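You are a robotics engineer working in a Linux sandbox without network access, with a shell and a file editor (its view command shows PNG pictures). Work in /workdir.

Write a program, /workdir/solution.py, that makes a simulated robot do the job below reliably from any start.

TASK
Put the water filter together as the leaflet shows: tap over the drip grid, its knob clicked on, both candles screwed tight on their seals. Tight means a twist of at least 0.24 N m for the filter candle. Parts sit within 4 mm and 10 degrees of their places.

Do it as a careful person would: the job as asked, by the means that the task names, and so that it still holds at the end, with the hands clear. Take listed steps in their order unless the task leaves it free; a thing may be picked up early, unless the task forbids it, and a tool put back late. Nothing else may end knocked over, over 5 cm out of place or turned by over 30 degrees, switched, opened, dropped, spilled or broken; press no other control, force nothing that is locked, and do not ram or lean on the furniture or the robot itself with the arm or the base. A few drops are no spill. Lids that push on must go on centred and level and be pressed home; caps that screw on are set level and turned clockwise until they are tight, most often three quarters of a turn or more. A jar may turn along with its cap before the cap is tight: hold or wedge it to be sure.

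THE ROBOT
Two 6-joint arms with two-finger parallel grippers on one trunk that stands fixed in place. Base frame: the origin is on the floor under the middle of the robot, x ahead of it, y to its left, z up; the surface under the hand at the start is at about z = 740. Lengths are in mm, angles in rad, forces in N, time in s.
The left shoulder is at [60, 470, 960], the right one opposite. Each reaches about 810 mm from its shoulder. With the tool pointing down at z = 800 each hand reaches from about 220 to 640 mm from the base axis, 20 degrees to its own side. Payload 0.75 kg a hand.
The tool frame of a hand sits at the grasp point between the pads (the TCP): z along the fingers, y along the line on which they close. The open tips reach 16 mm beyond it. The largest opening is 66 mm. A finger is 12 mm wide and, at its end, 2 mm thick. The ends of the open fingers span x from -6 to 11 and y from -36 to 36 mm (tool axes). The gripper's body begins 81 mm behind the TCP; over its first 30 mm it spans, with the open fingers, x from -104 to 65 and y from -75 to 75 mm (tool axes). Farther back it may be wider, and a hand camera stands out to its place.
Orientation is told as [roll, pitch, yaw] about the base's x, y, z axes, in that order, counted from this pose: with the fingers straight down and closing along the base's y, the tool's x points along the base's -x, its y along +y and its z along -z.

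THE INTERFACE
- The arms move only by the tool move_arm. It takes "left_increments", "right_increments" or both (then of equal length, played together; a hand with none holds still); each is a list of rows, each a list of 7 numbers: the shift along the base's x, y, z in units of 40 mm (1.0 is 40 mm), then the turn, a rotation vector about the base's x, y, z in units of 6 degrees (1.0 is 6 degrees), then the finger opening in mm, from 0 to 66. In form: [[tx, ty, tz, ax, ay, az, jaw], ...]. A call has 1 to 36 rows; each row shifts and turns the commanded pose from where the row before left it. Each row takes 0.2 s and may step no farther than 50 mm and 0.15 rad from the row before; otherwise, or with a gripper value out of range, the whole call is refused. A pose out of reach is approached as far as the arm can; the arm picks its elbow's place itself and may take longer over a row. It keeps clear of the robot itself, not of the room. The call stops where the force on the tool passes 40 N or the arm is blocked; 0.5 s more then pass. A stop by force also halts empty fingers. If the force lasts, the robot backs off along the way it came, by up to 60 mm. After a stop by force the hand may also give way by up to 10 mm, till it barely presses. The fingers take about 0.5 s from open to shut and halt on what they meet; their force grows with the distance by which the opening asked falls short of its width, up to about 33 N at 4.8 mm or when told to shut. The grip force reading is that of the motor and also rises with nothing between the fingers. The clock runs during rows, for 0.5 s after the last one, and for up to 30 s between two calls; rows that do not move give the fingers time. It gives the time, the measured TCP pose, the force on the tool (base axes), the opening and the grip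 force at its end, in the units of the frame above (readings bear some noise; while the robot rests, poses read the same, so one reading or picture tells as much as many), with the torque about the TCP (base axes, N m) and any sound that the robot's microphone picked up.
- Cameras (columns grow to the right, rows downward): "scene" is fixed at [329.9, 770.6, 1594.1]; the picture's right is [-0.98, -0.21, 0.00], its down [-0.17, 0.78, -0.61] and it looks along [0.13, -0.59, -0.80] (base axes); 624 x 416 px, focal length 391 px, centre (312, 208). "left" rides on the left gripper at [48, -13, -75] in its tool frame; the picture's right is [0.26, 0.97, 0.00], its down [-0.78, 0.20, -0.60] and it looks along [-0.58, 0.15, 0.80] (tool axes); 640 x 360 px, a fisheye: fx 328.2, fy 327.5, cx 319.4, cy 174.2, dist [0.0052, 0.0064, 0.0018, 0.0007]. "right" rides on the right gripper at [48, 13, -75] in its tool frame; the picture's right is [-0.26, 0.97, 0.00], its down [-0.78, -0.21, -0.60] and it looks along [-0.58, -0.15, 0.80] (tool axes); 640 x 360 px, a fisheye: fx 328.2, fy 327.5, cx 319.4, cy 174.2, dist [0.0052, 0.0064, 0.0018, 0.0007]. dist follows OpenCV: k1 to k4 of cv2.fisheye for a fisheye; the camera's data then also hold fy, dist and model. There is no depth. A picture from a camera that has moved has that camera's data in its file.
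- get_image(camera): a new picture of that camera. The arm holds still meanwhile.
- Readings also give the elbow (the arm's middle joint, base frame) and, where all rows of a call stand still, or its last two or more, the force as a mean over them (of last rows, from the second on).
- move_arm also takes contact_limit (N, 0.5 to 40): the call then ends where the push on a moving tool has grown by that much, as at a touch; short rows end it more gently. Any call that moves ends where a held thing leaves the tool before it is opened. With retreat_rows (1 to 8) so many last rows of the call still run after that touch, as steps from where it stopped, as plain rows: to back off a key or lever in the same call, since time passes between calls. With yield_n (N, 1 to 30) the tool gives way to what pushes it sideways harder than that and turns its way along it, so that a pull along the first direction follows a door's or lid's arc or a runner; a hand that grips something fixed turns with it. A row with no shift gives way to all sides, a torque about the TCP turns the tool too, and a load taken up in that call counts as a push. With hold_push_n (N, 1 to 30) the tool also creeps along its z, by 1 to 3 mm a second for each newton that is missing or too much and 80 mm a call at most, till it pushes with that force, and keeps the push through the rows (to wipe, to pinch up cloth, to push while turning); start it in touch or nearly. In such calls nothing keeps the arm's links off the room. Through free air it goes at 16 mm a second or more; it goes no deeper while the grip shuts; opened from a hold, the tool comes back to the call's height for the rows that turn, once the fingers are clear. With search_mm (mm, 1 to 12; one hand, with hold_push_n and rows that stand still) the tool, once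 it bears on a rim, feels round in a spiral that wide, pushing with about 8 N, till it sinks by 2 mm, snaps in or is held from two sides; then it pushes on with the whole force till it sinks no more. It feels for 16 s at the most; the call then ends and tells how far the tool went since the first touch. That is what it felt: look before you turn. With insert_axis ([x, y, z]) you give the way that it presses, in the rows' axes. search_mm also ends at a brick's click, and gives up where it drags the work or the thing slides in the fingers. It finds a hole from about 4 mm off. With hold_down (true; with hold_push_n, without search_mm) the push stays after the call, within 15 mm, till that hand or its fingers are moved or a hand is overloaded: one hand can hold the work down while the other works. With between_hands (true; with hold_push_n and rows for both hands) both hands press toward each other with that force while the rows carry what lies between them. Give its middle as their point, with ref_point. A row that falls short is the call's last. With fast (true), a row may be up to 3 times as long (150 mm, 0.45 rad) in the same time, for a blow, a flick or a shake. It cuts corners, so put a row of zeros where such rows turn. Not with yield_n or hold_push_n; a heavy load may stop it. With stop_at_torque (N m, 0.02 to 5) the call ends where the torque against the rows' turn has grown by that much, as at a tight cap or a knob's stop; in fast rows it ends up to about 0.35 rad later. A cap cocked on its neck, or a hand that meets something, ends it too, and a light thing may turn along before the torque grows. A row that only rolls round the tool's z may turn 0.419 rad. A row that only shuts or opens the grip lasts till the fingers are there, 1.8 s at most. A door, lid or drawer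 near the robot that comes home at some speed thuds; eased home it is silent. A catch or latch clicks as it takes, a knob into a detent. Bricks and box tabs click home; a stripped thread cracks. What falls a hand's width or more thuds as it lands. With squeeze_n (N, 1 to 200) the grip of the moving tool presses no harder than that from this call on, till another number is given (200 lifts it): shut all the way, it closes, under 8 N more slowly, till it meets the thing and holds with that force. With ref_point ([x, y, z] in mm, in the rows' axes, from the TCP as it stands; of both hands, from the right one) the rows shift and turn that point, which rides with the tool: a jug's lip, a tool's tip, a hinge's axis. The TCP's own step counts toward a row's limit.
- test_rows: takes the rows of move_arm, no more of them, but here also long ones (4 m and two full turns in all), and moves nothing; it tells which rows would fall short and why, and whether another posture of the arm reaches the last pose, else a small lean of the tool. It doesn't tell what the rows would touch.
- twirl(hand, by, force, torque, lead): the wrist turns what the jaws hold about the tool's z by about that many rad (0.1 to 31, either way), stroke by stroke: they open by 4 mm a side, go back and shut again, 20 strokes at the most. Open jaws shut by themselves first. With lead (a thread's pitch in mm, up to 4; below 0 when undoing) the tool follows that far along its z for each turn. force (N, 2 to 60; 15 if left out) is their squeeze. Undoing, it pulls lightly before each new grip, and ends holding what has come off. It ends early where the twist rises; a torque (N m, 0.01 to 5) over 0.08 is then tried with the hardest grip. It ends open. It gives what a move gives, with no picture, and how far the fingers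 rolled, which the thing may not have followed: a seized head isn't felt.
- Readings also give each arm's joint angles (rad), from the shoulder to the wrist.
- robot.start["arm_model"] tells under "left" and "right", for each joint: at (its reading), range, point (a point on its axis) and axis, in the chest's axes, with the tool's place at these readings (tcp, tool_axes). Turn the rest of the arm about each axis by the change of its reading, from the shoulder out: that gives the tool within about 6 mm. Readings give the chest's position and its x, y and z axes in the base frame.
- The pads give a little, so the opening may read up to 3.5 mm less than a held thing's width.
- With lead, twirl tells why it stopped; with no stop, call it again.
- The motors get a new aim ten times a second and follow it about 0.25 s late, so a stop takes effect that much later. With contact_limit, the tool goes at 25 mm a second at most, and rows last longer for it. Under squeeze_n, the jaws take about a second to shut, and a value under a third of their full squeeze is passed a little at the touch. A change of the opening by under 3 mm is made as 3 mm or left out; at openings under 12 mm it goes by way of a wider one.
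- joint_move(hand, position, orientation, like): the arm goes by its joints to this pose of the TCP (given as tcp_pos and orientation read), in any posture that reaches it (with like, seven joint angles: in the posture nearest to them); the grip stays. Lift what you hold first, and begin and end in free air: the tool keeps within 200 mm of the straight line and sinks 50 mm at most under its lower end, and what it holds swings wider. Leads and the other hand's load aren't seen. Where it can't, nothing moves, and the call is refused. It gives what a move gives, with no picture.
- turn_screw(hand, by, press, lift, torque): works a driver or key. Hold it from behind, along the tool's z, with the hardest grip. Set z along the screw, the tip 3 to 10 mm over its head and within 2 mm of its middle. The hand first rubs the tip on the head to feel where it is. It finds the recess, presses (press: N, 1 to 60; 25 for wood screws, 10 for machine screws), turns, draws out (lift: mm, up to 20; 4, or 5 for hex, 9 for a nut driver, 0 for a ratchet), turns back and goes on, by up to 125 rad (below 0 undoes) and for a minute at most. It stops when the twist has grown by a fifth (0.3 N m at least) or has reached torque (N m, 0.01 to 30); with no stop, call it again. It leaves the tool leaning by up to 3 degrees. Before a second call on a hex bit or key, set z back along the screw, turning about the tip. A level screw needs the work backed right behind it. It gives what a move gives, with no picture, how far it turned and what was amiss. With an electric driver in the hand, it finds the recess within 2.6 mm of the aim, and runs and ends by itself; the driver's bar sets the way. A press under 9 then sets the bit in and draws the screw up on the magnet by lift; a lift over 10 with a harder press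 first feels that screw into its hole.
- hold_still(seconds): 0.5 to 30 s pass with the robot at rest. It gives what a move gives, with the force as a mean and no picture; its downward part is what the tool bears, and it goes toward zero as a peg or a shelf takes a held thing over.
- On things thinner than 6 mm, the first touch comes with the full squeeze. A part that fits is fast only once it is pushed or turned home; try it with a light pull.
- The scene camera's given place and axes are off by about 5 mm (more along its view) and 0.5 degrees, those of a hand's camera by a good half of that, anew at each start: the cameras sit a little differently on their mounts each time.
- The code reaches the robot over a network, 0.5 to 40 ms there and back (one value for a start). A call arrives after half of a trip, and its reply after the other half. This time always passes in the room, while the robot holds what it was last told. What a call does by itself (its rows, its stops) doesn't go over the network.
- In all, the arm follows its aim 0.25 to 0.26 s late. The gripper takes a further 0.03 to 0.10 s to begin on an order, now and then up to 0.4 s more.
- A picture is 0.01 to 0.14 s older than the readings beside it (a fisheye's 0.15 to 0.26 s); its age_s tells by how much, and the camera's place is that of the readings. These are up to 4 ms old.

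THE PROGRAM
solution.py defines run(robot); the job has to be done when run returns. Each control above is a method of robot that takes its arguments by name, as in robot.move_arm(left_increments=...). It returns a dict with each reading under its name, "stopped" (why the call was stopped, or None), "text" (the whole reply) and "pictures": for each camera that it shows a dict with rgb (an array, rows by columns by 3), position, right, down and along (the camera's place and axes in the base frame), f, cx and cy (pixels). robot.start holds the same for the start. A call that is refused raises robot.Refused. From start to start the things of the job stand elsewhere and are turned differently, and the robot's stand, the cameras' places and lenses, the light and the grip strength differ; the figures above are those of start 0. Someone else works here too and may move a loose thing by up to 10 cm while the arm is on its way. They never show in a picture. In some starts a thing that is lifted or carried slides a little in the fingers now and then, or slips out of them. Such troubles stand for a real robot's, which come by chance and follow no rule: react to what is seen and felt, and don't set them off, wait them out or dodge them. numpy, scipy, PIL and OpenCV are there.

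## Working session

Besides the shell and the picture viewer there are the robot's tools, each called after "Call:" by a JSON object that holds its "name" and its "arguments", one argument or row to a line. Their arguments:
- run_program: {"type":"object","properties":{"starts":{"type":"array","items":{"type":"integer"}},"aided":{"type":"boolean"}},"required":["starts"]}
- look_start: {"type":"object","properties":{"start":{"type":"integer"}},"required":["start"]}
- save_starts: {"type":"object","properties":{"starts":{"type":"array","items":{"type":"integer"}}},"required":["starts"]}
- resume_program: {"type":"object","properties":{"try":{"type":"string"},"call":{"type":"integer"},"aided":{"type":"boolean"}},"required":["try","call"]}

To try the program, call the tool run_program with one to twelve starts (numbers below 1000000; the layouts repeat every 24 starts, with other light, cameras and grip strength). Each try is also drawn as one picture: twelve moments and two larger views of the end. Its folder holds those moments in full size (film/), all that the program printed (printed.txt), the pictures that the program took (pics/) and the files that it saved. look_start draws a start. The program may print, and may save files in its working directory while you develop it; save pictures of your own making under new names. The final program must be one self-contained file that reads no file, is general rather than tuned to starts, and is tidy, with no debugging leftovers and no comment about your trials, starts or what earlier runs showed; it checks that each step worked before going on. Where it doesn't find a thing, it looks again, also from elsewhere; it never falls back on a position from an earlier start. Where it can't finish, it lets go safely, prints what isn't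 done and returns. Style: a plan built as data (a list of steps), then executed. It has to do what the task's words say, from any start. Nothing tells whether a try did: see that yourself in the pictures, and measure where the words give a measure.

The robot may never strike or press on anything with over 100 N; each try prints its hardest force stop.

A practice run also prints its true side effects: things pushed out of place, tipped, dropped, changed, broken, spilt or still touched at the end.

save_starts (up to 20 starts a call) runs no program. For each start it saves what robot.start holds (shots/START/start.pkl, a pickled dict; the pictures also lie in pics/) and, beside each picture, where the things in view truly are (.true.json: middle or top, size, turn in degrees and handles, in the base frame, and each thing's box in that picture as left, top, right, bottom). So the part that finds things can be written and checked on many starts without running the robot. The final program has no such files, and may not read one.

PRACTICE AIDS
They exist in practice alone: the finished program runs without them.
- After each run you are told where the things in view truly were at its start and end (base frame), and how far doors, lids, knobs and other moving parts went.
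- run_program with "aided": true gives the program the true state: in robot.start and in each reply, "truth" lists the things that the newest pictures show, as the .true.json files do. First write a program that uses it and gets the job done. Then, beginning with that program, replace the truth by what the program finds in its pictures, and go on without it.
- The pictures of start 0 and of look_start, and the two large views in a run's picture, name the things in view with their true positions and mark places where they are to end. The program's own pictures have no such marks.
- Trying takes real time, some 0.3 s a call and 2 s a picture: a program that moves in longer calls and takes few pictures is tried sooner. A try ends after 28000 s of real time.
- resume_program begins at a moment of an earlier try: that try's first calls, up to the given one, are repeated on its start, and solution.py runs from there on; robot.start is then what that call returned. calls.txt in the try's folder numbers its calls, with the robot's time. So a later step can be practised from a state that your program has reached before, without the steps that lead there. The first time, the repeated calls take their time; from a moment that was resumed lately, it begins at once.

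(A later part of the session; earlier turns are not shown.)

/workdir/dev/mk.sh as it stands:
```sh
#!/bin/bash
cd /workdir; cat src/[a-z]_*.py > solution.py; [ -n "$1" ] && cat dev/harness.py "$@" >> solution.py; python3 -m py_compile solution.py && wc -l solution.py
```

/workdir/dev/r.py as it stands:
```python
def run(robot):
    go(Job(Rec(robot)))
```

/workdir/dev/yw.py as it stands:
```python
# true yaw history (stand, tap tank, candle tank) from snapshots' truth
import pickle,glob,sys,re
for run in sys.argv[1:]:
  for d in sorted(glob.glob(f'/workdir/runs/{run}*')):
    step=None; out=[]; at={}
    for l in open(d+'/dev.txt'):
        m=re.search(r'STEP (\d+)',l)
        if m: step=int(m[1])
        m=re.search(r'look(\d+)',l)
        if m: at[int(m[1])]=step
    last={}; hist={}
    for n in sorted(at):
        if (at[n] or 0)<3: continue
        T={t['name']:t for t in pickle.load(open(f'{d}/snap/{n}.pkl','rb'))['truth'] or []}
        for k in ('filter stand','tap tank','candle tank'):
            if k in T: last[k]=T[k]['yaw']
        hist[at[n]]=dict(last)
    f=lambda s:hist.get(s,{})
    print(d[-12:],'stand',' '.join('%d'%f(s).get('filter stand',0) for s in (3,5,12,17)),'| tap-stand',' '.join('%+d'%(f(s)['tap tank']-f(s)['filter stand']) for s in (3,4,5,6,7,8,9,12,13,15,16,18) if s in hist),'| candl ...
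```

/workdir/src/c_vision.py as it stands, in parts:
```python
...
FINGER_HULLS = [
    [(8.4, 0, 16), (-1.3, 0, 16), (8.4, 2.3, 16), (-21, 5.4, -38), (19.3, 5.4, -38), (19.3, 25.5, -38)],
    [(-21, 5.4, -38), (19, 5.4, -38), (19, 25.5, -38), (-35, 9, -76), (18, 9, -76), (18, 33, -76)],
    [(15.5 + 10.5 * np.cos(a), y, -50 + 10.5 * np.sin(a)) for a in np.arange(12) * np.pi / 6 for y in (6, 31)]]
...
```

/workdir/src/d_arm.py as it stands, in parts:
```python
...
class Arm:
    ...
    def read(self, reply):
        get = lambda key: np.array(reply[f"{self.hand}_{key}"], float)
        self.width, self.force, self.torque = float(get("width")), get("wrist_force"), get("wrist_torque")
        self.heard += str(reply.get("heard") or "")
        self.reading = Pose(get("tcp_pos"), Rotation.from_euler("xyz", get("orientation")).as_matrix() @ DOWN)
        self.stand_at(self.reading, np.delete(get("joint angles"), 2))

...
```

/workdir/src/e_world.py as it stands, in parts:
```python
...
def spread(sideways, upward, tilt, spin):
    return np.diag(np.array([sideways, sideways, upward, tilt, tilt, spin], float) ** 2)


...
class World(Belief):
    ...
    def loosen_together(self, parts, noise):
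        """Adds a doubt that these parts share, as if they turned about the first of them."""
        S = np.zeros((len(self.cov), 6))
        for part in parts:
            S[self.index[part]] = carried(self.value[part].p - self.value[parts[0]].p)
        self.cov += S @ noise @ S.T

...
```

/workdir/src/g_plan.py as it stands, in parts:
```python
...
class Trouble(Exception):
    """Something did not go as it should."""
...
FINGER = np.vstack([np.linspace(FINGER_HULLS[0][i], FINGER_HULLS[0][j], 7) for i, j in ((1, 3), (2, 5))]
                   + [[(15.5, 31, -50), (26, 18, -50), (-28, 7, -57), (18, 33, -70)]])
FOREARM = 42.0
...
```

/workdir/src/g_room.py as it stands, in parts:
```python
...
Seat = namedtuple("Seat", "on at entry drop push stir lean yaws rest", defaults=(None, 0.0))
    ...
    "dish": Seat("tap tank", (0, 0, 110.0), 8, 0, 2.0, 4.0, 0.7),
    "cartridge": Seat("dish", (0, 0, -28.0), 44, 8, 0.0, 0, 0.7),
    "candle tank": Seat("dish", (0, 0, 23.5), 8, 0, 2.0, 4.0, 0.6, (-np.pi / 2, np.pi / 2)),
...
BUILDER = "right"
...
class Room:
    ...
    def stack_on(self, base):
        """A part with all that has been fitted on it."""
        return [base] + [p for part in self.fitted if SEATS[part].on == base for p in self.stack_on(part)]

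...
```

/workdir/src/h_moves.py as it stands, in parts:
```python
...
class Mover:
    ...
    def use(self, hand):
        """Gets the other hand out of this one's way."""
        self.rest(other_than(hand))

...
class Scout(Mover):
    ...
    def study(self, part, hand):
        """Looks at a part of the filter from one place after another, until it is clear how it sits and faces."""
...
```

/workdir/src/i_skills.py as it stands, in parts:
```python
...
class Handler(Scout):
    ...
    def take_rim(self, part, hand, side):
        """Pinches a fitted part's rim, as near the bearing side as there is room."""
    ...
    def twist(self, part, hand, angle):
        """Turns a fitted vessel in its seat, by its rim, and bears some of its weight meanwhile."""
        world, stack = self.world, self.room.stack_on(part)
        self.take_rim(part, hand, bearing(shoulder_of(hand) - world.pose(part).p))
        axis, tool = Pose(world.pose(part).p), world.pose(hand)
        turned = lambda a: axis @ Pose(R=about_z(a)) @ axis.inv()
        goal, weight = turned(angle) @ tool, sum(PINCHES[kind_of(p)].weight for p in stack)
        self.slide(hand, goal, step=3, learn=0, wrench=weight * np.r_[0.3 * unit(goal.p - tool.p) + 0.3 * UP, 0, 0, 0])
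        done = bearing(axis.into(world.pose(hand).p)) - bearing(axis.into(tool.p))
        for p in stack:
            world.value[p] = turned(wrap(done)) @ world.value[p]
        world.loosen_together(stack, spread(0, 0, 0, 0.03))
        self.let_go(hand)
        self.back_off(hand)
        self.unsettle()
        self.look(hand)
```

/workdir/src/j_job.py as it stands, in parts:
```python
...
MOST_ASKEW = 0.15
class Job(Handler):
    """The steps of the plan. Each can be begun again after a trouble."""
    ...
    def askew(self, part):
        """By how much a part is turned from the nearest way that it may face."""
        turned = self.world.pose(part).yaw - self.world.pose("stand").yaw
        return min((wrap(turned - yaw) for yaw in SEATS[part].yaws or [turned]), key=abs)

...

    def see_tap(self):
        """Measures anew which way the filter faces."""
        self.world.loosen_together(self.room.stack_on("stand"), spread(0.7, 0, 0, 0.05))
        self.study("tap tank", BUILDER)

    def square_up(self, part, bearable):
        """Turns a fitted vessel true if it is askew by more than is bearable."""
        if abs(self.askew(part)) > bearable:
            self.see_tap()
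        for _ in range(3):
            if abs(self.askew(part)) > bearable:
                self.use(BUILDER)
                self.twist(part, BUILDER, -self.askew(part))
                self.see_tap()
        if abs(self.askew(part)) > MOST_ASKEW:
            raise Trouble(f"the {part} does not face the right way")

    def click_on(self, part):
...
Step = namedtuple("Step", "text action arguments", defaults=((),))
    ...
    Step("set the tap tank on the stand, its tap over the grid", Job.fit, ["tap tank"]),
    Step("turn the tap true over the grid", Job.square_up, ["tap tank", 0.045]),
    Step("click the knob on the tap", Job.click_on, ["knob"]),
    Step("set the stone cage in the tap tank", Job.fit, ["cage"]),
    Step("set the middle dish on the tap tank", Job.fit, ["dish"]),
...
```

```bash
cd /workdir && python3 - <<'EOF'
def sub(f,a,b):
    s=open(f).read(); assert s.count(a)==1,(f,a,s.count(a)); open(f,'w').write(s.replace(a,b))
sub('src/g_plan.py','''                   + [[(15.5, 31, -50), (26, 18, -50), (-28, 7, -57), (18, 33, -70)]])''',
'''                   + [FINGER_HULLS[2][1::4], [(26, 18, -50), (0, 16, -38), (-28, 7, -57), (18, 33, -70), (-6, 21, -70)]])''')
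sub('src/g_room.py','''"cartridge": Seat("dish", (0, 0, -28.0), 44, 8, 0.0, 0, 0.7),''','''"cartridge": Seat("dish", (0, 0, -28.0), 44, 9, 0.5, 1.8, 0.7),''')
sub('src/j_job.py','''    def see_tap(self):
        """Measures anew which way the filter faces."""
        self.world.loosen_together(self.room.stack_on("stand"), spread(0.7, 0, 0, 0.05))
        self.study("tap tank", BUILDER)

    def square_up(self, part, bearable):
        """Turns a fitted vessel true if it is askew by more than is bearable."""
        if abs(self.askew(part)) > bearable:
            self.see_tap()
        for _ in range(3):
            if abs(self.askew(part)) > bearable:
                self.use(BUILDER)
                self.twist(part, BUILDER, -self.askew(part))
                self.see_tap()
        if abs(self.askew(part)) > MOST_ASKEW:
            raise Trouble(f"the {part} does not face the right way")
''','''    def square_up(self, part, bearable):
        """Measures anew which way a fitted vessel faces, and turns it true if it is askew by more than is bearable."""
        for limit in (bearable, bearable, bearable, MOST_ASKEW):
            self.world.loosen_together(self.room.stack_on("stand"), spread(0.7, 0, 0, 0.05))
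            self.study("tap tank", BUILDER)
            if abs(self.askew(part)) <= limit:
                return
            self.twist(part, BUILDER, -self.askew(part))
        raise Trouble(f"the {part} does not face the right way")
''')
sub('src/i_skills.py','''        world, stack = self.world, self.room.stack_on(part)
        self.take_rim(''','''        world, stack = self.world, self.room.stack_on(part)
        self.use(hand)
        self.take_rim(''')
sub('src/j_job.py','''    Step("turn the tap true over the grid", Job.square_up, ["tap tank", 0.045]),
    Step("click the knob on the tap", Job.click_on, ["knob"]),
''','''    Step("see that the tap is over the grid", Job.square_up, ["tap tank", 0.08]),
    Step("click the knob on the tap", Job.click_on, ["knob"]),
    Step("turn the tap true over the grid", Job.square_up, ["tap tank", 0.045]),
''')
EOF
sed -i 's/for s in (3,5,12,17))/for s in (3,5,13,18))/; s/for s in (3,4,5,6,7,8,9,12,13,15,16,18)/for s in (3,4,5,6,7,8,9,10,14,16,17,19)/; s/for s in (9,10,11,12,13,14,15,16,17,18)/for s in (10,11,12,13,14,15,16,17,18,19)/' dev/yw.py
dev/mk.sh && (OMP_NUM_THREADS=1 timeout 570 python3 dev/t4.py 0 1 2 3 4 5 6 7 8 9 10 11 > /tmp/a.txt 2>&1 & OMP_NUM_THREADS=1 timeout 570 python3 dev/t4.py 12 13 14 15 16 17 18 19 20 21 22 23 > /tmp/b.txt 2>&1; wait); cat /tmp/a.txt /tmp/b.txt; cat dev/fake.py | head -60
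```

```text
2219 solution.py
== 0 14 89 102 105 128 132 143 158 171 185 200 216 228 277 289 338 339 351 353 37
== 1 14 103 116 119 142 146 157 172 185 199 214 230 243 292 304 352 353 365 367 55
== 2 14 81 94 97 120 124 135 150 163 177 192 208 220 269 281 329 330 342 344 47
== 3 14 90 103 106 129 133 144 159 171 185 200 216 229 278 290 339 340 352 354 52
== 4 13 95 108 111 134 138 150 165 177 191 206 221 234 283 295 344 345 357 359 53
== 5 14 81 94 97 120 124 135 150 163 177 192 208 220 269 281 330 331 343 345 50
== 6 13 107 120 123 146 150 162 177 190 204 219 235 247 296 308 357 358 370 372 61
== 7 13 94 107 110 133 137 149 164 177 191 205 220 233 282 294 342 343 355 357 51
== 8 14 80 93 96 119 123 134 149 162 176 191 207 219 268 280 329 330 342 344 40
== 9 13 79 92 95 118 122 133 148 161 175 190 206 219 268 280 329 330 342 344 51
== 10 14 95 108 111 134 138 149 164 177 191 206 222 235 284 296 344 345 357 359 45
== 12 13 89 102 105 128 132 144 159 171 185 200 216 229 278 290 339 340 352 354 42
== 13 14 94 107 110 133 137 148 163 175 189 204 220 232 281 293 342 343 355 357 51
== 14 13 149 162 165 188 192 203 218 231 245 260 275 287 336 348 397 398 426 428 97
== 15 13 91 104 107 130 134 146 161 173 187 202 218 231 280 292 340 341 353 355 53
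== 16 13 94 107 110 133 137 149 164 177 191 205 219 232 281 293 342 343 355 357 70
== 17 14 79 92 95 118 122 133 148 161 175 190 206 218 267 279 327 328 340 342 48
== 18 13 96 109 112 135 139 151 166 179 193 208 224 236 285 296 345 346 358 360 53
== 19 13 94 107 110 133 137 148 163 176 190 204 220 233 282 294 343 344 356 358 43
== 20 13 102 115 118 141 145 156 171 183 197 211 227 240 289 301 350 351 363 365 48
== 21 14 82 95 98 121 125 136 151 163 177 192 208 221 270 282 331 332 344 346 38
# kinematic stand-in for the robot: perfect tracking, no pictures
exec(open('/workdir/dev/common.py').read())
np.set_printoptions(suppress=True,linewidth=220,precision=2)
TABLES={14:Table(232,-398,900),18:Table(232,-515,790)}
class Fake:
    class Refused(Exception): pass
    def __init__(s,shot):
        s.start=pickle.load(open(f'/workdir/shots/{shot}/start.pkl','rb')); s.q={h:np.delete(s.start[h+'_joint angles'],2) for h in SIDES}
        s.aim={h:chain(h,s.q[h]-sag(s.q[h])).tool for h in SIDES}; s.w={h:66. for h in SIDES}; s.n=0; s.job=None; s.short=0
    def reply(s):
        s.n+=1; o={'stopped':None,'text':''}
        for h in SIDES:
            T=chain(h,s.q[h]).tool
            o.update({h+'_width':s.w[h],h+'_wrist_force':[0,0,0],h+'_wrist_torque':[0,0,0],h+'_tcp_pos':T.p,h+'_orientation':Rotation.from_matrix(T.R@DOWN).as_euler('xyz'),h+'_joint angles':np.insert(s.q[h],2,0)})
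        return o
    def joint_move(s,hand,position,orientation,like):
        s.aim[hand]=Pose(position,Rotation.from_euler('xyz',orientation).as_matrix()@DOWN); q=joints_for(hand,s.aim[hand]); s.q[hand]=q+sag(q); return s.reply()
    def move_arm(s,**k):
        for h in SIDES:
            for r in k.get(h+'_increments',[]):
                s.aim[h]=s.aim[h].moved(np.array(r[:3])*40,np.radians(np.array(r[3:6])*6)); s.w[h]=r[6]
                if np.linalg.norm(chain(h,joints_for(h,s.aim[h])).tool.p-s.aim[h].p)>1: s.short+=1
            if h+'_increments' in k:
                s.q[h]=s.job.arms[h].want.copy() if hasattr(s.job.arms[h],'want') else s.q[h]
                if s.w[h]==0:
                    W=s.job.world; t=W.pose(h).out([2.5,0,10])
                    p=min(W.parts,key=lambda p:abs(np.hypot(*W.pose(p).into(t)[:2])-PINCHES[kind_of(p)].radius)+abs(W.pose(p).into(t)[2]-PINCHES[kind_of(p)].height)); s.w[h]=PINCHES[kind_of(p)].width
        return s.reply()
_f=Arm.follow
def follow(self,path,*a):
    self.want=path[-1]; return _f(self,path,*a)
Arm.follow=follow
_r=Arm.reset
def reset(self,q):
    _r(self,q); self.want=self.q
Arm.reset=reset
Scout.look=lambda s,camera,view=None:{p:Sighting(100,0.7,30) for p in s.world.parts}
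def seed(W,shot):
    T={}
    for k,p in shot_truth(shot):
        n=k if k not in('seal','candle') else k+(' 2' if k+' 1' in T else ' 1'); T[n]=p; W.put_down(n,p,1.0)
    return len(T)
World.take=lambda s,c:None
World.fit=lambda s,v:{}
def _roll(self,angle):
    self.want=self.q+np.r_[0,0,0,0,0,angle]; _roll0(self,angle)
    J=self.robot.job; c=[p for p in J.room.fitted if kind_of(p)=='candle']
    if c and J.misfit(c[-1])[1]<0.05 and self.jaw==0: self.torque=np.array([0,0,0.5])
_roll0=Arm.roll; Arm.roll=_roll
_pd=Handler.push_down
def _push(self,hand,force):
    _pd(self,hand,force)
    if force>=17: self.arms[hand].heard='snap'
Handler.push_down=_push
```

```bash
cd /workdir && dev/mk.sh dev/x3.py dev/r.py
```

```text
2335 solution.py
```

Call:
{"name": "run_program", "arguments": {
  "starts": [312,313,314,315,316,317,318,319,320,321,322,323],
  "aided": true
}}

```text
start 312: the program ran to its end; ended at 1910 s after 761 calls; force stops 0; side effects: none; picture: runs/032_start312/film.png
truly, at the start (base frame, mm): filter stand middle [607.0, 81.0, 776.0], turned -98.0 degrees; drip grid middle [382.0, 85.0, 749.0], turned 97.0 degrees; tap tank middle [663.0, 362.0, 799.0], turned -92.0 degrees; stone cage middle [456.0, 304.0, 774.0], turned 100.0 degrees; middle dish middle [418.0, 458.0, 756.0], turned 85.0 degrees; carbon cartridge middle [586.0, 526.0, 765.0], turned 101.0 degrees; candle tank middle [664.0, -152.0, 788.0], turned -81.0 degrees; filter lid middle [425.0, -275.0, 762.0], turned 86.0 degrees; rubber seal middle [338.0, 12.0, 744.0], turned 75.0 degrees; rubber seal middle [358.0, -71.0, 744.0], turned 77.0 degrees; tap knob middle [365.0, 183.0, 749.0], turned 120.0 degrees; filter candle middle [487.0, -99.0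, 776.0], turned 85.0 degrees; filter candle middle [583.0, -338.0, 776.0], turned 81.0 degrees
truly, at the end (base frame, mm): filter stand middle [345.0, -125.0, 776.0], turned -97.0 degrees; drip grid middle [251.0, -114.0, 755.0], turned 108.0 degrees; tap tank middle [354.0, -127.0, 861.0], turned -97.0 degrees; stone cage middle [379.0, -130.0, 848.0], turned 101.0 degrees; middle dish middle [378.0, -131.0, 928.0], turned -65.0 degrees; carbon cartridge middle [378.0, -131.0, 909.0], turned 101.0 degrees; candle tank middle [377.0, -131.0, 983.0], turned -97.0 degrees; filter lid middle [413.0, -357.0, 762.0], turned 86.0 degrees; rubber seal middle [381.0, -89.0, 951.0], turned 109.0 degrees; rubber seal middle [373.0, -173.0, 951.0], turned 135.0 degrees; tap knob middle [252.0, -115.0, 859.0], turned 161.0 degrees; filter candle middle [562.0, -437.0, 776.0], turned 70.0 degrees; filter candle middle [544.0, -291.0, 766.0], turned 40.0 degrees
Trouble in 'set a candle on the first stud': the right hand was stopped in row 7 (right hand): the held thing left the tool; the commanded pose is now the measured one
Trouble in 'set a candle on the first stud': the right hand was stopped in row 7 (right hand): the held thing left the tool; the commanded pose is now the measured one
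Trouble in 'set a candle on the first stud': the candle 1 cannot be found
Trouble in 'set a candle on the first stud': the candle 1 cannot be found
Trouble in 'set a candle on the first stud': the candle 1 cannot be found
Trouble in 'set a candle on the first stud': the candle 1 cannot be found
Not done from set a candle on the first stud

start 313: the program ran to its end; ended at 1350 s after 626 calls; force stops 0; side effects: none; picture: runs/032_start313/film.png
truly, at the start (base frame, mm): filter stand middle [590.0, 81.0, 776.0], turned -102.0 degrees; drip grid middle [378.0, 78.0, 749.0], turned 99.0 degrees; tap tank middle [661.0, 337.0, 799.0], turned -90.0 degrees; stone cage middle [466.0, 295.0, 774.0], turned 76.0 degrees; middle dish middle [426.0, 451.0, 756.0], turned 100.0 degrees; carbon cartridge middle [652.0, 508.0, 765.0], turned 91.0 degrees; candle tank middle [662.0, -147.0, 788.0], turned -92.0 degrees; filter lid middle [411.0, -269.0, 762.0], turned 95.0 degrees; rubber seal middle [348.0, -6.0, 744.0], turned 79.0 degrees; rubber seal middle [405.0, -94.0, 744.0], turned 98.0 degrees; tap knob middle [394.0, 232.0, 749.0], turned 60.0 degrees; filter candle middle [495.0, -107.0, 776.0], turned 76.0 degrees; filter candle middle [628.0, -296.0, 776.0], turned 90.0 degrees
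truly, at the end (base frame, mm): filter stand middle [346.0, -128.0, 776.0], turned -102.0 degrees; drip grid middle [253.0, -108.0, 755.0], turned 108.0 degrees; tap tank middle [354.0, -128.0, 861.0], turned -102.0 degrees; stone cage middle [379.0, -134.0, 848.0], turned 30.0 degrees; middle dish middle [380.0, -133.0, 928.0], turned -65.0 degrees; carbon cartridge middle [380.0, -133.0, 909.0], turned 75.0 degrees; candle tank middle [380.0, -132.0, 983.0], turned -100.0 degrees; filter lid middle [378.0, -133.0, 1045.0], turned 95.0 degrees; rubber seal middle [372.0, -173.0, 951.0], turned 145.0 degrees; tap knob middle [254.0, -107.0, 859.0], turned 93.0 degrees; filter candle middle [387.0, -91.0, 992.0], turned 71.0 degrees; filter candle middle [372.0, -174.0, 992.0], turned 114.0 degrees
Trouble in 'draw the stand within reach of both hands': the candle 1 is not where it was

start 314: the program ran to its end; ended at 1678 s after 759 calls; force stops 0; side effects: none; picture: runs/032_start314/film.png
truly, at the start (base frame, mm): filter stand middle [604.0, 88.0, 776.0], turned -102.0 degrees; drip grid middle [388.0, 94.0, 749.0], turned 53.0 degrees; tap tank middle [658.0, 352.0, 799.0], turned -88.0 degrees; stone cage middle [488.0, 316.0, 774.0], turned 90.0 degrees; middle dish middle [406.0, 457.0, 756.0], turned 94.0 degrees; carbon cartridge middle [603.0, 539.0, 765.0], turned 105.0 degrees; candle tank middle [664.0, -158.0, 788.0], turned -90.0 degrees; filter lid middle [450.0, -265.0, 762.0], turned 104.0 degrees; rubber seal middle [376.0, 14.0, 744.0], turned 86.0 degrees; rubber seal middle [345.0, -38.0, 744.0], turned 94.0 degrees; tap knob middle [347.0, 286.0, 749.0], turned 102.0 degrees; filter candle middle [445.0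, -101.0, 776.0], turned 86.0 degrees; filter candle middle [626.0, -328.0, 776.0], turned 65.0 degrees
truly, at the end (base frame, mm): filter stand middle [347.0, -121.0, 776.0], turned -101.0 degrees; drip grid middle [254.0, -103.0, 755.0], turned 69.0 degrees; tap tank middle [354.0, -123.0, 861.0], turned -99.0 degrees; stone cage middle [379.0, -126.0, 848.0], turned 76.0 degrees; middle dish middle [380.0, -127.0, 928.0], turned -54.0 degrees; carbon cartridge middle [380.0, -126.0, 909.0], turned 105.0 degrees; candle tank middle [379.0, -128.0, 983.0], turned -100.0 degrees; filter lid middle [380.0, -128.0, 1045.0], turned 106.0 degrees; tap knob middle [253.0, -108.0, 859.0], turned 151.0 degrees; filter candle middle [372.0, -169.0, 992.0], turned 92.0 degrees; filter candle middle [386.0, -86.0, 992.0], turned 58.0 degrees
Trouble in 'set a candle on the second stud': the candle 2 is not where it was
Trouble in 'turn the candle tank true': the tap tank is not to be seen in its place
Trouble in 'turn the candle tank true': the tap tank is not to be seen in its place
Trouble in 'turn the candle tank true': the tap tank is not to be seen in its place
Trouble in 'turn the candle tank true': the tap tank is not to be seen in its place

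start 315: the program ran to its end; ended at 1213 s after 567 calls; force stops 0; side effects: none; picture: runs/032_start315/film.png
truly, at the start (base frame, mm): filter stand middle [625.0, 101.0, 776.0], turned -81.0 degrees; drip grid middle [420.0, 142.0, 749.0], turned 120.0 degrees; tap tank middle [661.0, 354.0, 799.0], turned -92.0 degrees; stone cage middle [465.0, 272.0, 774.0], turned 71.0 degrees; middle dish middle [422.0, 448.0, 756.0], turned 97.0 degrees; carbon cartridge middle [578.0, 526.0, 765.0], turned 108.0 degrees; candle tank middle [649.0, -144.0, 788.0], turned -97.0 degrees; filter lid middle [408.0, -251.0, 762.0], turned 97.0 degrees; rubber seal middle [367.0, 20.0, 744.0], turned 82.0 degrees; rubber seal middle [341.0, -102.0, 744.0], turned 121.0 degrees; tap knob middle [363.0, 221.0, 749.0], turned 84.0 degrees; filter candle middle [477.0, -88.0, 776.0], turned 100.0 degrees; filter candle middle [625.0, -344.0, 776.0], turned 125.0 degrees
truly, at the end (base frame, mm): filter stand middle [350.0, -134.0, 776.0], turned -82.0 degrees; drip grid middle [256.0, -148.0, 755.0], turned 103.0 degrees; tap tank middle [356.0, -134.0, 861.0], turned -81.0 degrees; stone cage middle [381.0, -130.0, 848.0], turned 73.0 degrees; middle dish middle [380.0, -129.0, 928.0], turned -51.0 degrees; carbon cartridge middle [380.0, -129.0, 909.0], turned 107.0 degrees; candle tank middle [379.0, -129.0, 983.0], turned -83.0 degrees; filter lid middle [379.0, -129.0, 1045.0], turned 96.0 degrees; rubber seal middle [384.0, -170.0, 951.0], turned -42.0 degrees; tap knob middle [256.0, -150.0, 859.0], turned 146.0 degrees; filter candle middle [384.0, -171.0, 992.0], turned 134.0 degrees; filter candle middle [374.0, -88.0, 992.0],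 turned 128.0 degrees

start 316: the program ran to its end; ended at 1341 s after 633 calls; force stops 0; side effects: none; picture: runs/032_start316/film.png
truly, at the start (base frame, mm): filter stand middle [572.0, 76.0, 776.0], turned -88.0 degrees; drip grid middle [352.0, 203.0, 749.0], turned 108.0 degrees; tap tank middle [657.0, 322.0, 799.0], turned -90.0 degrees; stone cage middle [470.0, 242.0, 774.0], turned 53.0 degrees; middle dish middle [426.0, 506.0, 756.0], turned 94.0 degrees; carbon cartridge middle [691.0, 468.0, 765.0], turned 100.0 degrees; candle tank middle [667.0, -162.0, 788.0], turned -93.0 degrees; filter lid middle [439.0, -253.0, 762.0], turned 78.0 degrees; rubber seal middle [342.0, 125.0, 744.0], turned 66.0 degrees; rubber seal middle [390.0, -4.0, 744.0], turned 120.0 degrees; tap knob middle [453.0, 346.0, 749.0], turned 121.0 degrees; filter candle middle [435.0, -87.0, 776.0], turned 89.0 degrees; filter candle middle [623.0, -346.0, 776.0], turned 97.0 degrees
truly, at the end (base frame, mm): filter stand middle [342.0, -133.0, 776.0], turned -89.0 degrees; drip grid middle [248.0, -135.0, 755.0], turned 136.0 degrees; tap tank middle [350.0, -135.0, 861.0], turned -87.0 degrees; stone cage middle [375.0, -134.0, 848.0], turned 57.0 degrees; middle dish middle [375.0, -135.0, 928.0], turned -99.0 degrees; carbon cartridge middle [375.0, -135.0, 909.0], turned 86.0 degrees; candle tank middle [374.0, -135.0, 983.0], turned -87.0 degrees; filter lid middle [374.0, -136.0, 1045.0], turned 78.0 degrees; rubber seal middle [376.0, -178.0, 951.0], turned 99.0 degrees; tap knob middle [248.0, -140.0, 859.0], turned 155.0 degrees; filter candle middle [376.0, -177.0, 992.0], turned 114.0 degrees; filter candle middle [372.0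, -93.0, 992.0], turned 89.0 degrees
Trouble in 'draw the stand within reach of both hands': the candle 2 is not where it was

start 317: the program ran to its end; ended at 1275 s after 608 calls; force stops 3, the hardest at 40 N; side effects: none; picture: runs/032_start317/film.png
truly, at the start (base frame, mm): filter stand middle [600.0, 89.0, 776.0], turned -83.0 degrees; drip grid middle [385.0, 89.0, 749.0], turned 81.0 degrees; tap tank middle [672.0, 323.0, 799.0], turned -90.0 degrees; stone cage middle [447.0, 312.0, 774.0], turned 87.0 degrees; middle dish middle [418.0, 501.0, 756.0], turned 92.0 degrees; carbon cartridge middle [692.0, 485.0, 765.0], turned 59.0 degrees; candle tank middle [672.0, -168.0, 788.0], turned -89.0 degrees; filter lid middle [436.0, -259.0, 762.0], turned 90.0 degrees; rubber seal middle [414.0, 1.0, 744.0], turned 86.0 degrees; rubber seal middle [343.0, -48.0, 744.0], turned 92.0 degrees; tap knob middle [364.0, 311.0, 749.0], turned 118.0 degrees; filter candle middle [445.0, -93.0, 776.0], turned 61.0 degrees; filter candle middle [582.0, -340.0, 776.0], turned 80.0 degrees
truly, at the end (base frame, mm): filter stand middle [339.0, -130.0, 776.0], turned -82.0 degrees; drip grid middle [245.0, -144.0, 755.0], turned 104.0 degrees; tap tank middle [347.0, -128.0, 861.0], turned -82.0 degrees; stone cage middle [373.0, -125.0, 848.0], turned 72.0 degrees; middle dish middle [373.0, -124.0, 928.0], turned -75.0 degrees; carbon cartridge middle [373.0, -124.0, 909.0], turned 28.0 degrees; candle tank middle [373.0, -123.0, 983.0], turned -81.0 degrees; filter lid middle [373.0, -123.0, 1045.0], turned 90.0 degrees; tap knob middle [246.0, -142.0, 859.0], turned 161.0 degrees; filter candle middle [366.0, -82.0,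 992.0], turned 54.0 degrees; filter candle middle [380.0, -165.0, 992.0], turned 104.0 degrees
Trouble in 'set the candle tank on the dish': the right hand was stopped in row 4 (right hand): the force on the tool passed its limit at 40 N (the readings are from after the stop); the commanded pose is now the measured one

start 318: the program ran to its end; ended at 1350 s after 623 calls; force stops 0; side effects: none; picture: runs/032_start318/film.png
truly, at the start (base frame, mm): filter stand middle [594.0, 121.0, 776.0], turned -86.0 degrees; drip grid middle [350.0, 179.0, 749.0], turned 86.0 degrees; tap tank middle [657.0, 340.0, 799.0], turned -87.0 degrees; stone cage middle [479.0, 344.0, 774.0], turned 88.0 degrees; middle dish middle [403.0, 494.0, 756.0], turned 93.0 degrees; carbon cartridge middle [731.0, 506.0, 765.0], turned 71.0 degrees; candle tank middle [671.0, -130.0, 788.0], turned -87.0 degrees; filter lid middle [403.0, -276.0, 762.0], turned 87.0 degrees; rubber seal middle [408.0, 36.0, 744.0], turned 55.0 degrees; rubber seal middle [382.0, -84.0, 744.0], turned 95.0 degrees; tap knob middle [415.0, 330.0, 749.0], turned 121.0 degrees; filter candle middle [481.0, -55.0, 776.0], turned 96.0 degrees; filter candle middle [612.0, -297.0, 776.0], turned 126.0 degrees
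truly, at the end (base frame, mm): filter stand middle [340.0, -136.0, 776.0], turned -88.0 degrees; drip grid middle [247.0, -140.0, 755.0], turned 112.0 degrees; tap tank middle [348.0, -139.0, 861.0], turned -84.0 degrees; stone cage middle [375.0, -137.0, 848.0], turned 67.0 degrees; middle dish middle [373.0, -138.0, 928.0], turned -101.0 degrees; carbon cartridge middle [374.0, -138.0, 909.0], turned -20.0 degrees; candle tank middle [373.0, -139.0, 983.0], turned -87.0 degrees; filter lid middle [374.0, -139.0, 1045.0], turned 86.0 degrees; tap knob middle [246.0, -149.0, 859.0], turned 167.0 degrees; filter candle middle [371.0, -97.0, 992.0], turned 88.0 degrees; filter candle middle [375.0, -181.0, 992.0], turned 133.0 degrees
Trouble in 'draw the stand within reach of both hands': the cage is not where it was
Trouble in 'set the candle tank on the dish': the right hand was stopped in row 12 (right hand): the held thing left the tool; the commanded pose is now the measured one

start 319: the program ran to its end; ended at 1295 s after 620 calls; force stops 0; side effects: none; picture: runs/032_start319/film.png
truly, at the start (base frame, mm): filter stand middle [585.0, 80.0, 776.0], turned -92.0 degrees; drip grid middle [375.0, 216.0, 749.0], turned 83.0 degrees; tap tank middle [654.0, 339.0, 799.0], turned -91.0 degrees; stone cage middle [487.0, 239.0, 774.0], turned 96.0 degrees; middle dish middle [418.0, 444.0, 756.0], turned 89.0 degrees; carbon cartridge middle [645.0, 489.0, 765.0], turned 89.0 degrees; candle tank middle [669.0, -167.0, 788.0], turned -88.0 degrees; filter lid middle [435.0, -291.0, 762.0], turned 105.0 degrees; rubber seal middle [372.0, 53.0, 744.0], turned 79.0 degrees; rubber seal middle [369.0, -66.0, 744.0], turned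 73.0 degrees; tap knob middle [349.0, 302.0, 749.0], turned 83.0 degrees; filter candle middle [484.0, -74.0, 776.0], turned 96.0 degrees; filter candle middle [642.0, -311.0, 776.0], turned 91.0 degrees
truly, at the end (base frame, mm): filter stand middle [355.0, -127.0, 776.0], turned -95.0 degrees; drip grid middle [260.0, -118.0, 755.0], turned 93.0 degrees; tap tank middle [362.0, -128.0, 861.0], turned -95.0 degrees; stone cage middle [387.0, -131.0, 848.0], turned 82.0 degrees; middle dish middle [387.0, -132.0, 928.0], turned -66.0 degrees; carbon cartridge middle [387.0, -132.0, 909.0], turned 84.0 degrees; candle tank middle [386.0, -133.0, 983.0], turned -95.0 degrees; filter lid middle [386.0, -134.0, 1045.0], turned 105.0 degrees; rubber seal middle [382.0, -175.0, 951.0], turned 131.0 degrees; tap knob middle [260.0, -119.0, 859.0], turned 141.0 degrees; filter candle middle [390.0, -91.0, 992.0], turned 100.0 degrees; filter candle middle [383.0, -175.0, 992.0], turned 128.0 degrees
Trouble in 'hang the cartridge in the dish': the cartridge is not where it was

start 320: the program ran to its end; ended at 1307 s after 605 calls; force stops 0; side effects: none; picture: runs/032_start320/film.png
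truly, at the start (base frame, mm): filter stand middle [567.0, 78.0, 776.0], turned -79.0 degrees; drip grid middle [365.0, 104.0, 749.0], turned 63.0 degrees; tap tank middle [664.0, 365.0, 799.0], turned -88.0 degrees; stone cage middle [457.0, 294.0, 774.0], turned 94.0 degrees; middle dish middle [434.0, 454.0, 756.0], turned 85.0 degrees; carbon cartridge middle [724.0, 524.0, 765.0], turned 81.0 degrees; candle tank middle [682.0, -160.0, 788.0], turned -89.0 degrees; filter lid middle [438.0, -295.0, 762.0], turned 94.0 degrees; rubber seal middle [345.0, 25.0, 744.0], turned 82.0 degrees; rubber seal middle [337.0, -75.0, 744.0], turned 99.0 degrees; tap knob middle [363.0, 183.0, 749.0], turned 85.0 degrees; filter candle middle [466.0, -113.0, 776.0], turned 84.0 degrees; filter candle middle [603.0, -337.0, 776.0], turned 109.0 degrees
truly, at the end (base frame, mm): filter stand middle [341.0, -133.0, 776.0], turned -78.0 degrees; drip grid middle [248.0, -154.0, 755.0], turned 91.0 degrees; tap tank middle [349.0, -130.0, 861.0], turned -76.0 degrees; stone cage middle [374.0, -124.0, 848.0], turned 95.0 degrees; middle dish middle [373.0, -123.0, 928.0], turned -63.0 degrees; carbon cartridge middle [372.0, -123.0, 909.0], turned 51.0 degrees; candle tank middle [372.0, -123.0, 983.0], turned -78.0 degrees; filter lid middle [372.0, -124.0, 1045.0], turned 93.0 degrees; tap knob middle [249.0, -154.0, 859.0], turned 144.0 degrees; filter candle middle [380.0, -165.0, 992.0], turned 101.0 degrees; filter candle middle [363.0, -82.0, 992.0], turned 116.0 degrees
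Trouble in 'set the tap tank on the stand, its tap over the grid': the tap tank is not where it was

start 321: the program ran to its end; ended at 1258 s after 580 calls; force stops 0; side effects: none; picture: runs/032_start321/film.png
truly, at the start (base frame, mm): filter stand middle [591.0, 91.0, 776.0], turned -80.0 degrees; drip grid middle [389.0, 165.0, 749.0], turned 110.0 degrees; tap tank middle [665.0, 315.0, 799.0], turned -91.0 degrees; stone cage middle [469.0, 282.0, 774.0], turned 73.0 degrees; middle dish middle [416.0, 447.0, 756.0], turned 92.0 degrees; carbon cartridge middle [600.0, 522.0, 765.0], turned 93.0 degrees; candle tank middle [678.0, -144.0, 788.0], turned -98.0 degrees; filter lid middle [441.0, -245.0, 762.0], turned 78.0 degrees; rubber seal middle [336.0, 42.0, 744.0], turned 64.0 degrees; rubber seal middle [370.0, -42.0, 744.0], turned 88.0 degrees; tap knob middle [337.0, 245.0, 749.0], turned 100.0 degrees; filter candle middle [460.0, -87.0, 776.0], turned 102.0 degrees; filter candle middle [602.0, -328.0, 776.0], turned 72.0 degrees
truly, at the end (base frame, mm): filter stand middle [347.0, -136.0, 776.0], turned -79.0 degrees; drip grid middle [255.0, -155.0, 755.0], turned 109.0 degrees; tap tank middle [354.0, -137.0, 861.0], turned -76.0 degrees; stone cage middle [379.0, -131.0, 848.0], turned 60.0 degrees; middle dish middle [379.0, -132.0, 928.0], turned -58.0 degrees; carbon cartridge middle [380.0, -132.0, 909.0], turned 92.0 degrees; candle tank middle [378.0, -133.0, 983.0], turned -81.0 degrees; filter lid middle [378.0, -134.0, 1045.0], turned 78.0 degrees; rubber seal middle [384.0, -175.0, 951.0], turned 0.0 degrees; tap knob middle [255.0, -161.0, 859.0], turned 165.0 degrees; filter candle middle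 [372.0, -92.0, 992.0], turned 110.0 degrees; filter candle middle [385.0, -175.0, 992.0], turned 104.0 degrees

start 322: the program ran to its end; ended at 1355 s after 637 calls; force stops 0; side effects: none; picture: runs/032_start322/film.png
truly, at the start (base frame, mm): filter stand middle [587.0, 89.0, 776.0], turned -99.0 degrees; drip grid middle [379.0, 74.0, 749.0], turned 79.0 degrees; tap tank middle [668.0, 317.0, 799.0], turned -89.0 degrees; stone cage middle [467.0, 289.0, 774.0], turned 77.0 degrees; middle dish middle [429.0, 507.0, 756.0], turned 102.0 degrees; carbon cartridge middle [615.0, 515.0, 765.0], turned 97.0 degrees; candle tank middle [661.0, -147.0, 788.0], turned -101.0 degrees; filter lid middle [406.0, -227.0, 762.0], turned 92.0 degrees; rubber seal middle [348.0, -7.0, 744.0], turned 100.0 degrees; rubber seal middle [410.0, -20.0, 744.0], turned 99.0 degrees; tap knob middle [385.0, 216.0, 749.0], turned 99.0 degrees; filter candle middle [479.0, -90.0, 776.0], turned 93.0 degrees; filter candle middle [604.0, -310.0, 776.0], turned 57.0 degrees
truly, at the end (base frame, mm): filter stand middle [350.0, -121.0, 776.0], turned -100.0 degrees; drip grid middle [257.0, -104.0, 755.0], turned 87.0 degrees; tap tank middle [357.0, -123.0, 861.0], turned -99.0 degrees; stone cage middle [382.0, -128.0, 848.0], turned 42.0 degrees; middle dish middle [382.0, -129.0, 928.0], turned -67.0 degrees; carbon cartridge middle [382.0, -129.0, 909.0], turned 94.0 degrees; candle tank middle [380.0, -129.0, 983.0], turned -102.0 degrees; filter lid middle [381.0, -130.0, 1045.0], turned 91.0 degrees; rubber seal middle [389.0, -87.0, 951.0], turned 155.0 degrees; rubber seal middle [371.0, -170.0, 951.0], turned 154.0 degrees;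 tap knob middle [256.0, -107.0, 859.0], turned 144.0 degrees; filter candle middle [372.0, -170.0, 992.0], turned 94.0 degrees; filter candle middle [389.0, -88.0, 992.0], turned 27.0 degrees
Trouble in 'draw the stand within reach of both hands': the seal 1 is not where it was

start 323: the program ran to its end; ended at 1264 s after 596 calls; force stops 0; side effects: none; picture: runs/032_start323/film.png
truly, at the start (base frame, mm): filter stand middle [564.0, 60.0, 776.0], turned -87.0 degrees; drip grid middle [370.0, 124.0, 749.0], turned 112.0 degrees; tap tank middle [668.0, 315.0, 799.0], turned -92.0 degrees; stone cage middle [475.0, 273.0, 774.0], turned 71.0 degrees; middle dish middle [421.0, 480.0, 756.0], turned 106.0 degrees; carbon cartridge middle [700.0, 521.0, 765.0], turned 111.0 degrees; candle tank middle [679.0, -154.0, 788.0], turned -94.0 degrees; filter lid middle [422.0, -261.0, 762.0], turned 91.0 degrees; rubber seal middle [352.0, 8.0, 744.0], turned 69.0 degrees; rubber seal middle [375.0, -100.0, 744.0], turned 62.0 degrees; tap knob middle [384.0, 239.0, 749.0], turned 109.0 degrees; filter candle middle [450.0, -107.0, 776.0], turned 77.0 degrees; filter candle middle [574.0, -324.0, 776.0], turned 85.0 degrees
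truly, at the end (base frame, mm): filter stand middle [347.0, -131.0, 776.0], turned -92.0 degrees; drip grid middle [252.0, -129.0, 755.0], turned 130.0 degrees; tap tank middle [354.0, -132.0, 861.0], turned -94.0 degrees; stone cage middle [380.0, -134.0, 848.0], turned 65.0 degrees; middle dish middle [379.0, -135.0, 928.0], turned -50.0 degrees; carbon cartridge middle [378.0, -136.0, 909.0], turned 74.0 degrees; candle tank middle [378.0, -136.0, 983.0], turned -93.0 degrees; filter lid middle [379.0, -136.0, 1045.0], turned 90.0 degrees; rubber seal middle [377.0, -179.0, 951.0], turned -21.0 degrees; tap knob middle [252.0, -124.0, 859.0], turned 151.0 degrees; filter candle middle [376.0, -178.0, 992.0], turned 79.0 degrees; filter candle middle [381.0, -94.0, 992.0], turned 88.0 degrees
Trouble in 'lay the drip grid in the tray': the grid is not where it was
Trouble in 'set a candle on the first stud': the right hand was stopped in row 7 (right hand): the held thing left the tool; the commanded pose is now the measured one
```

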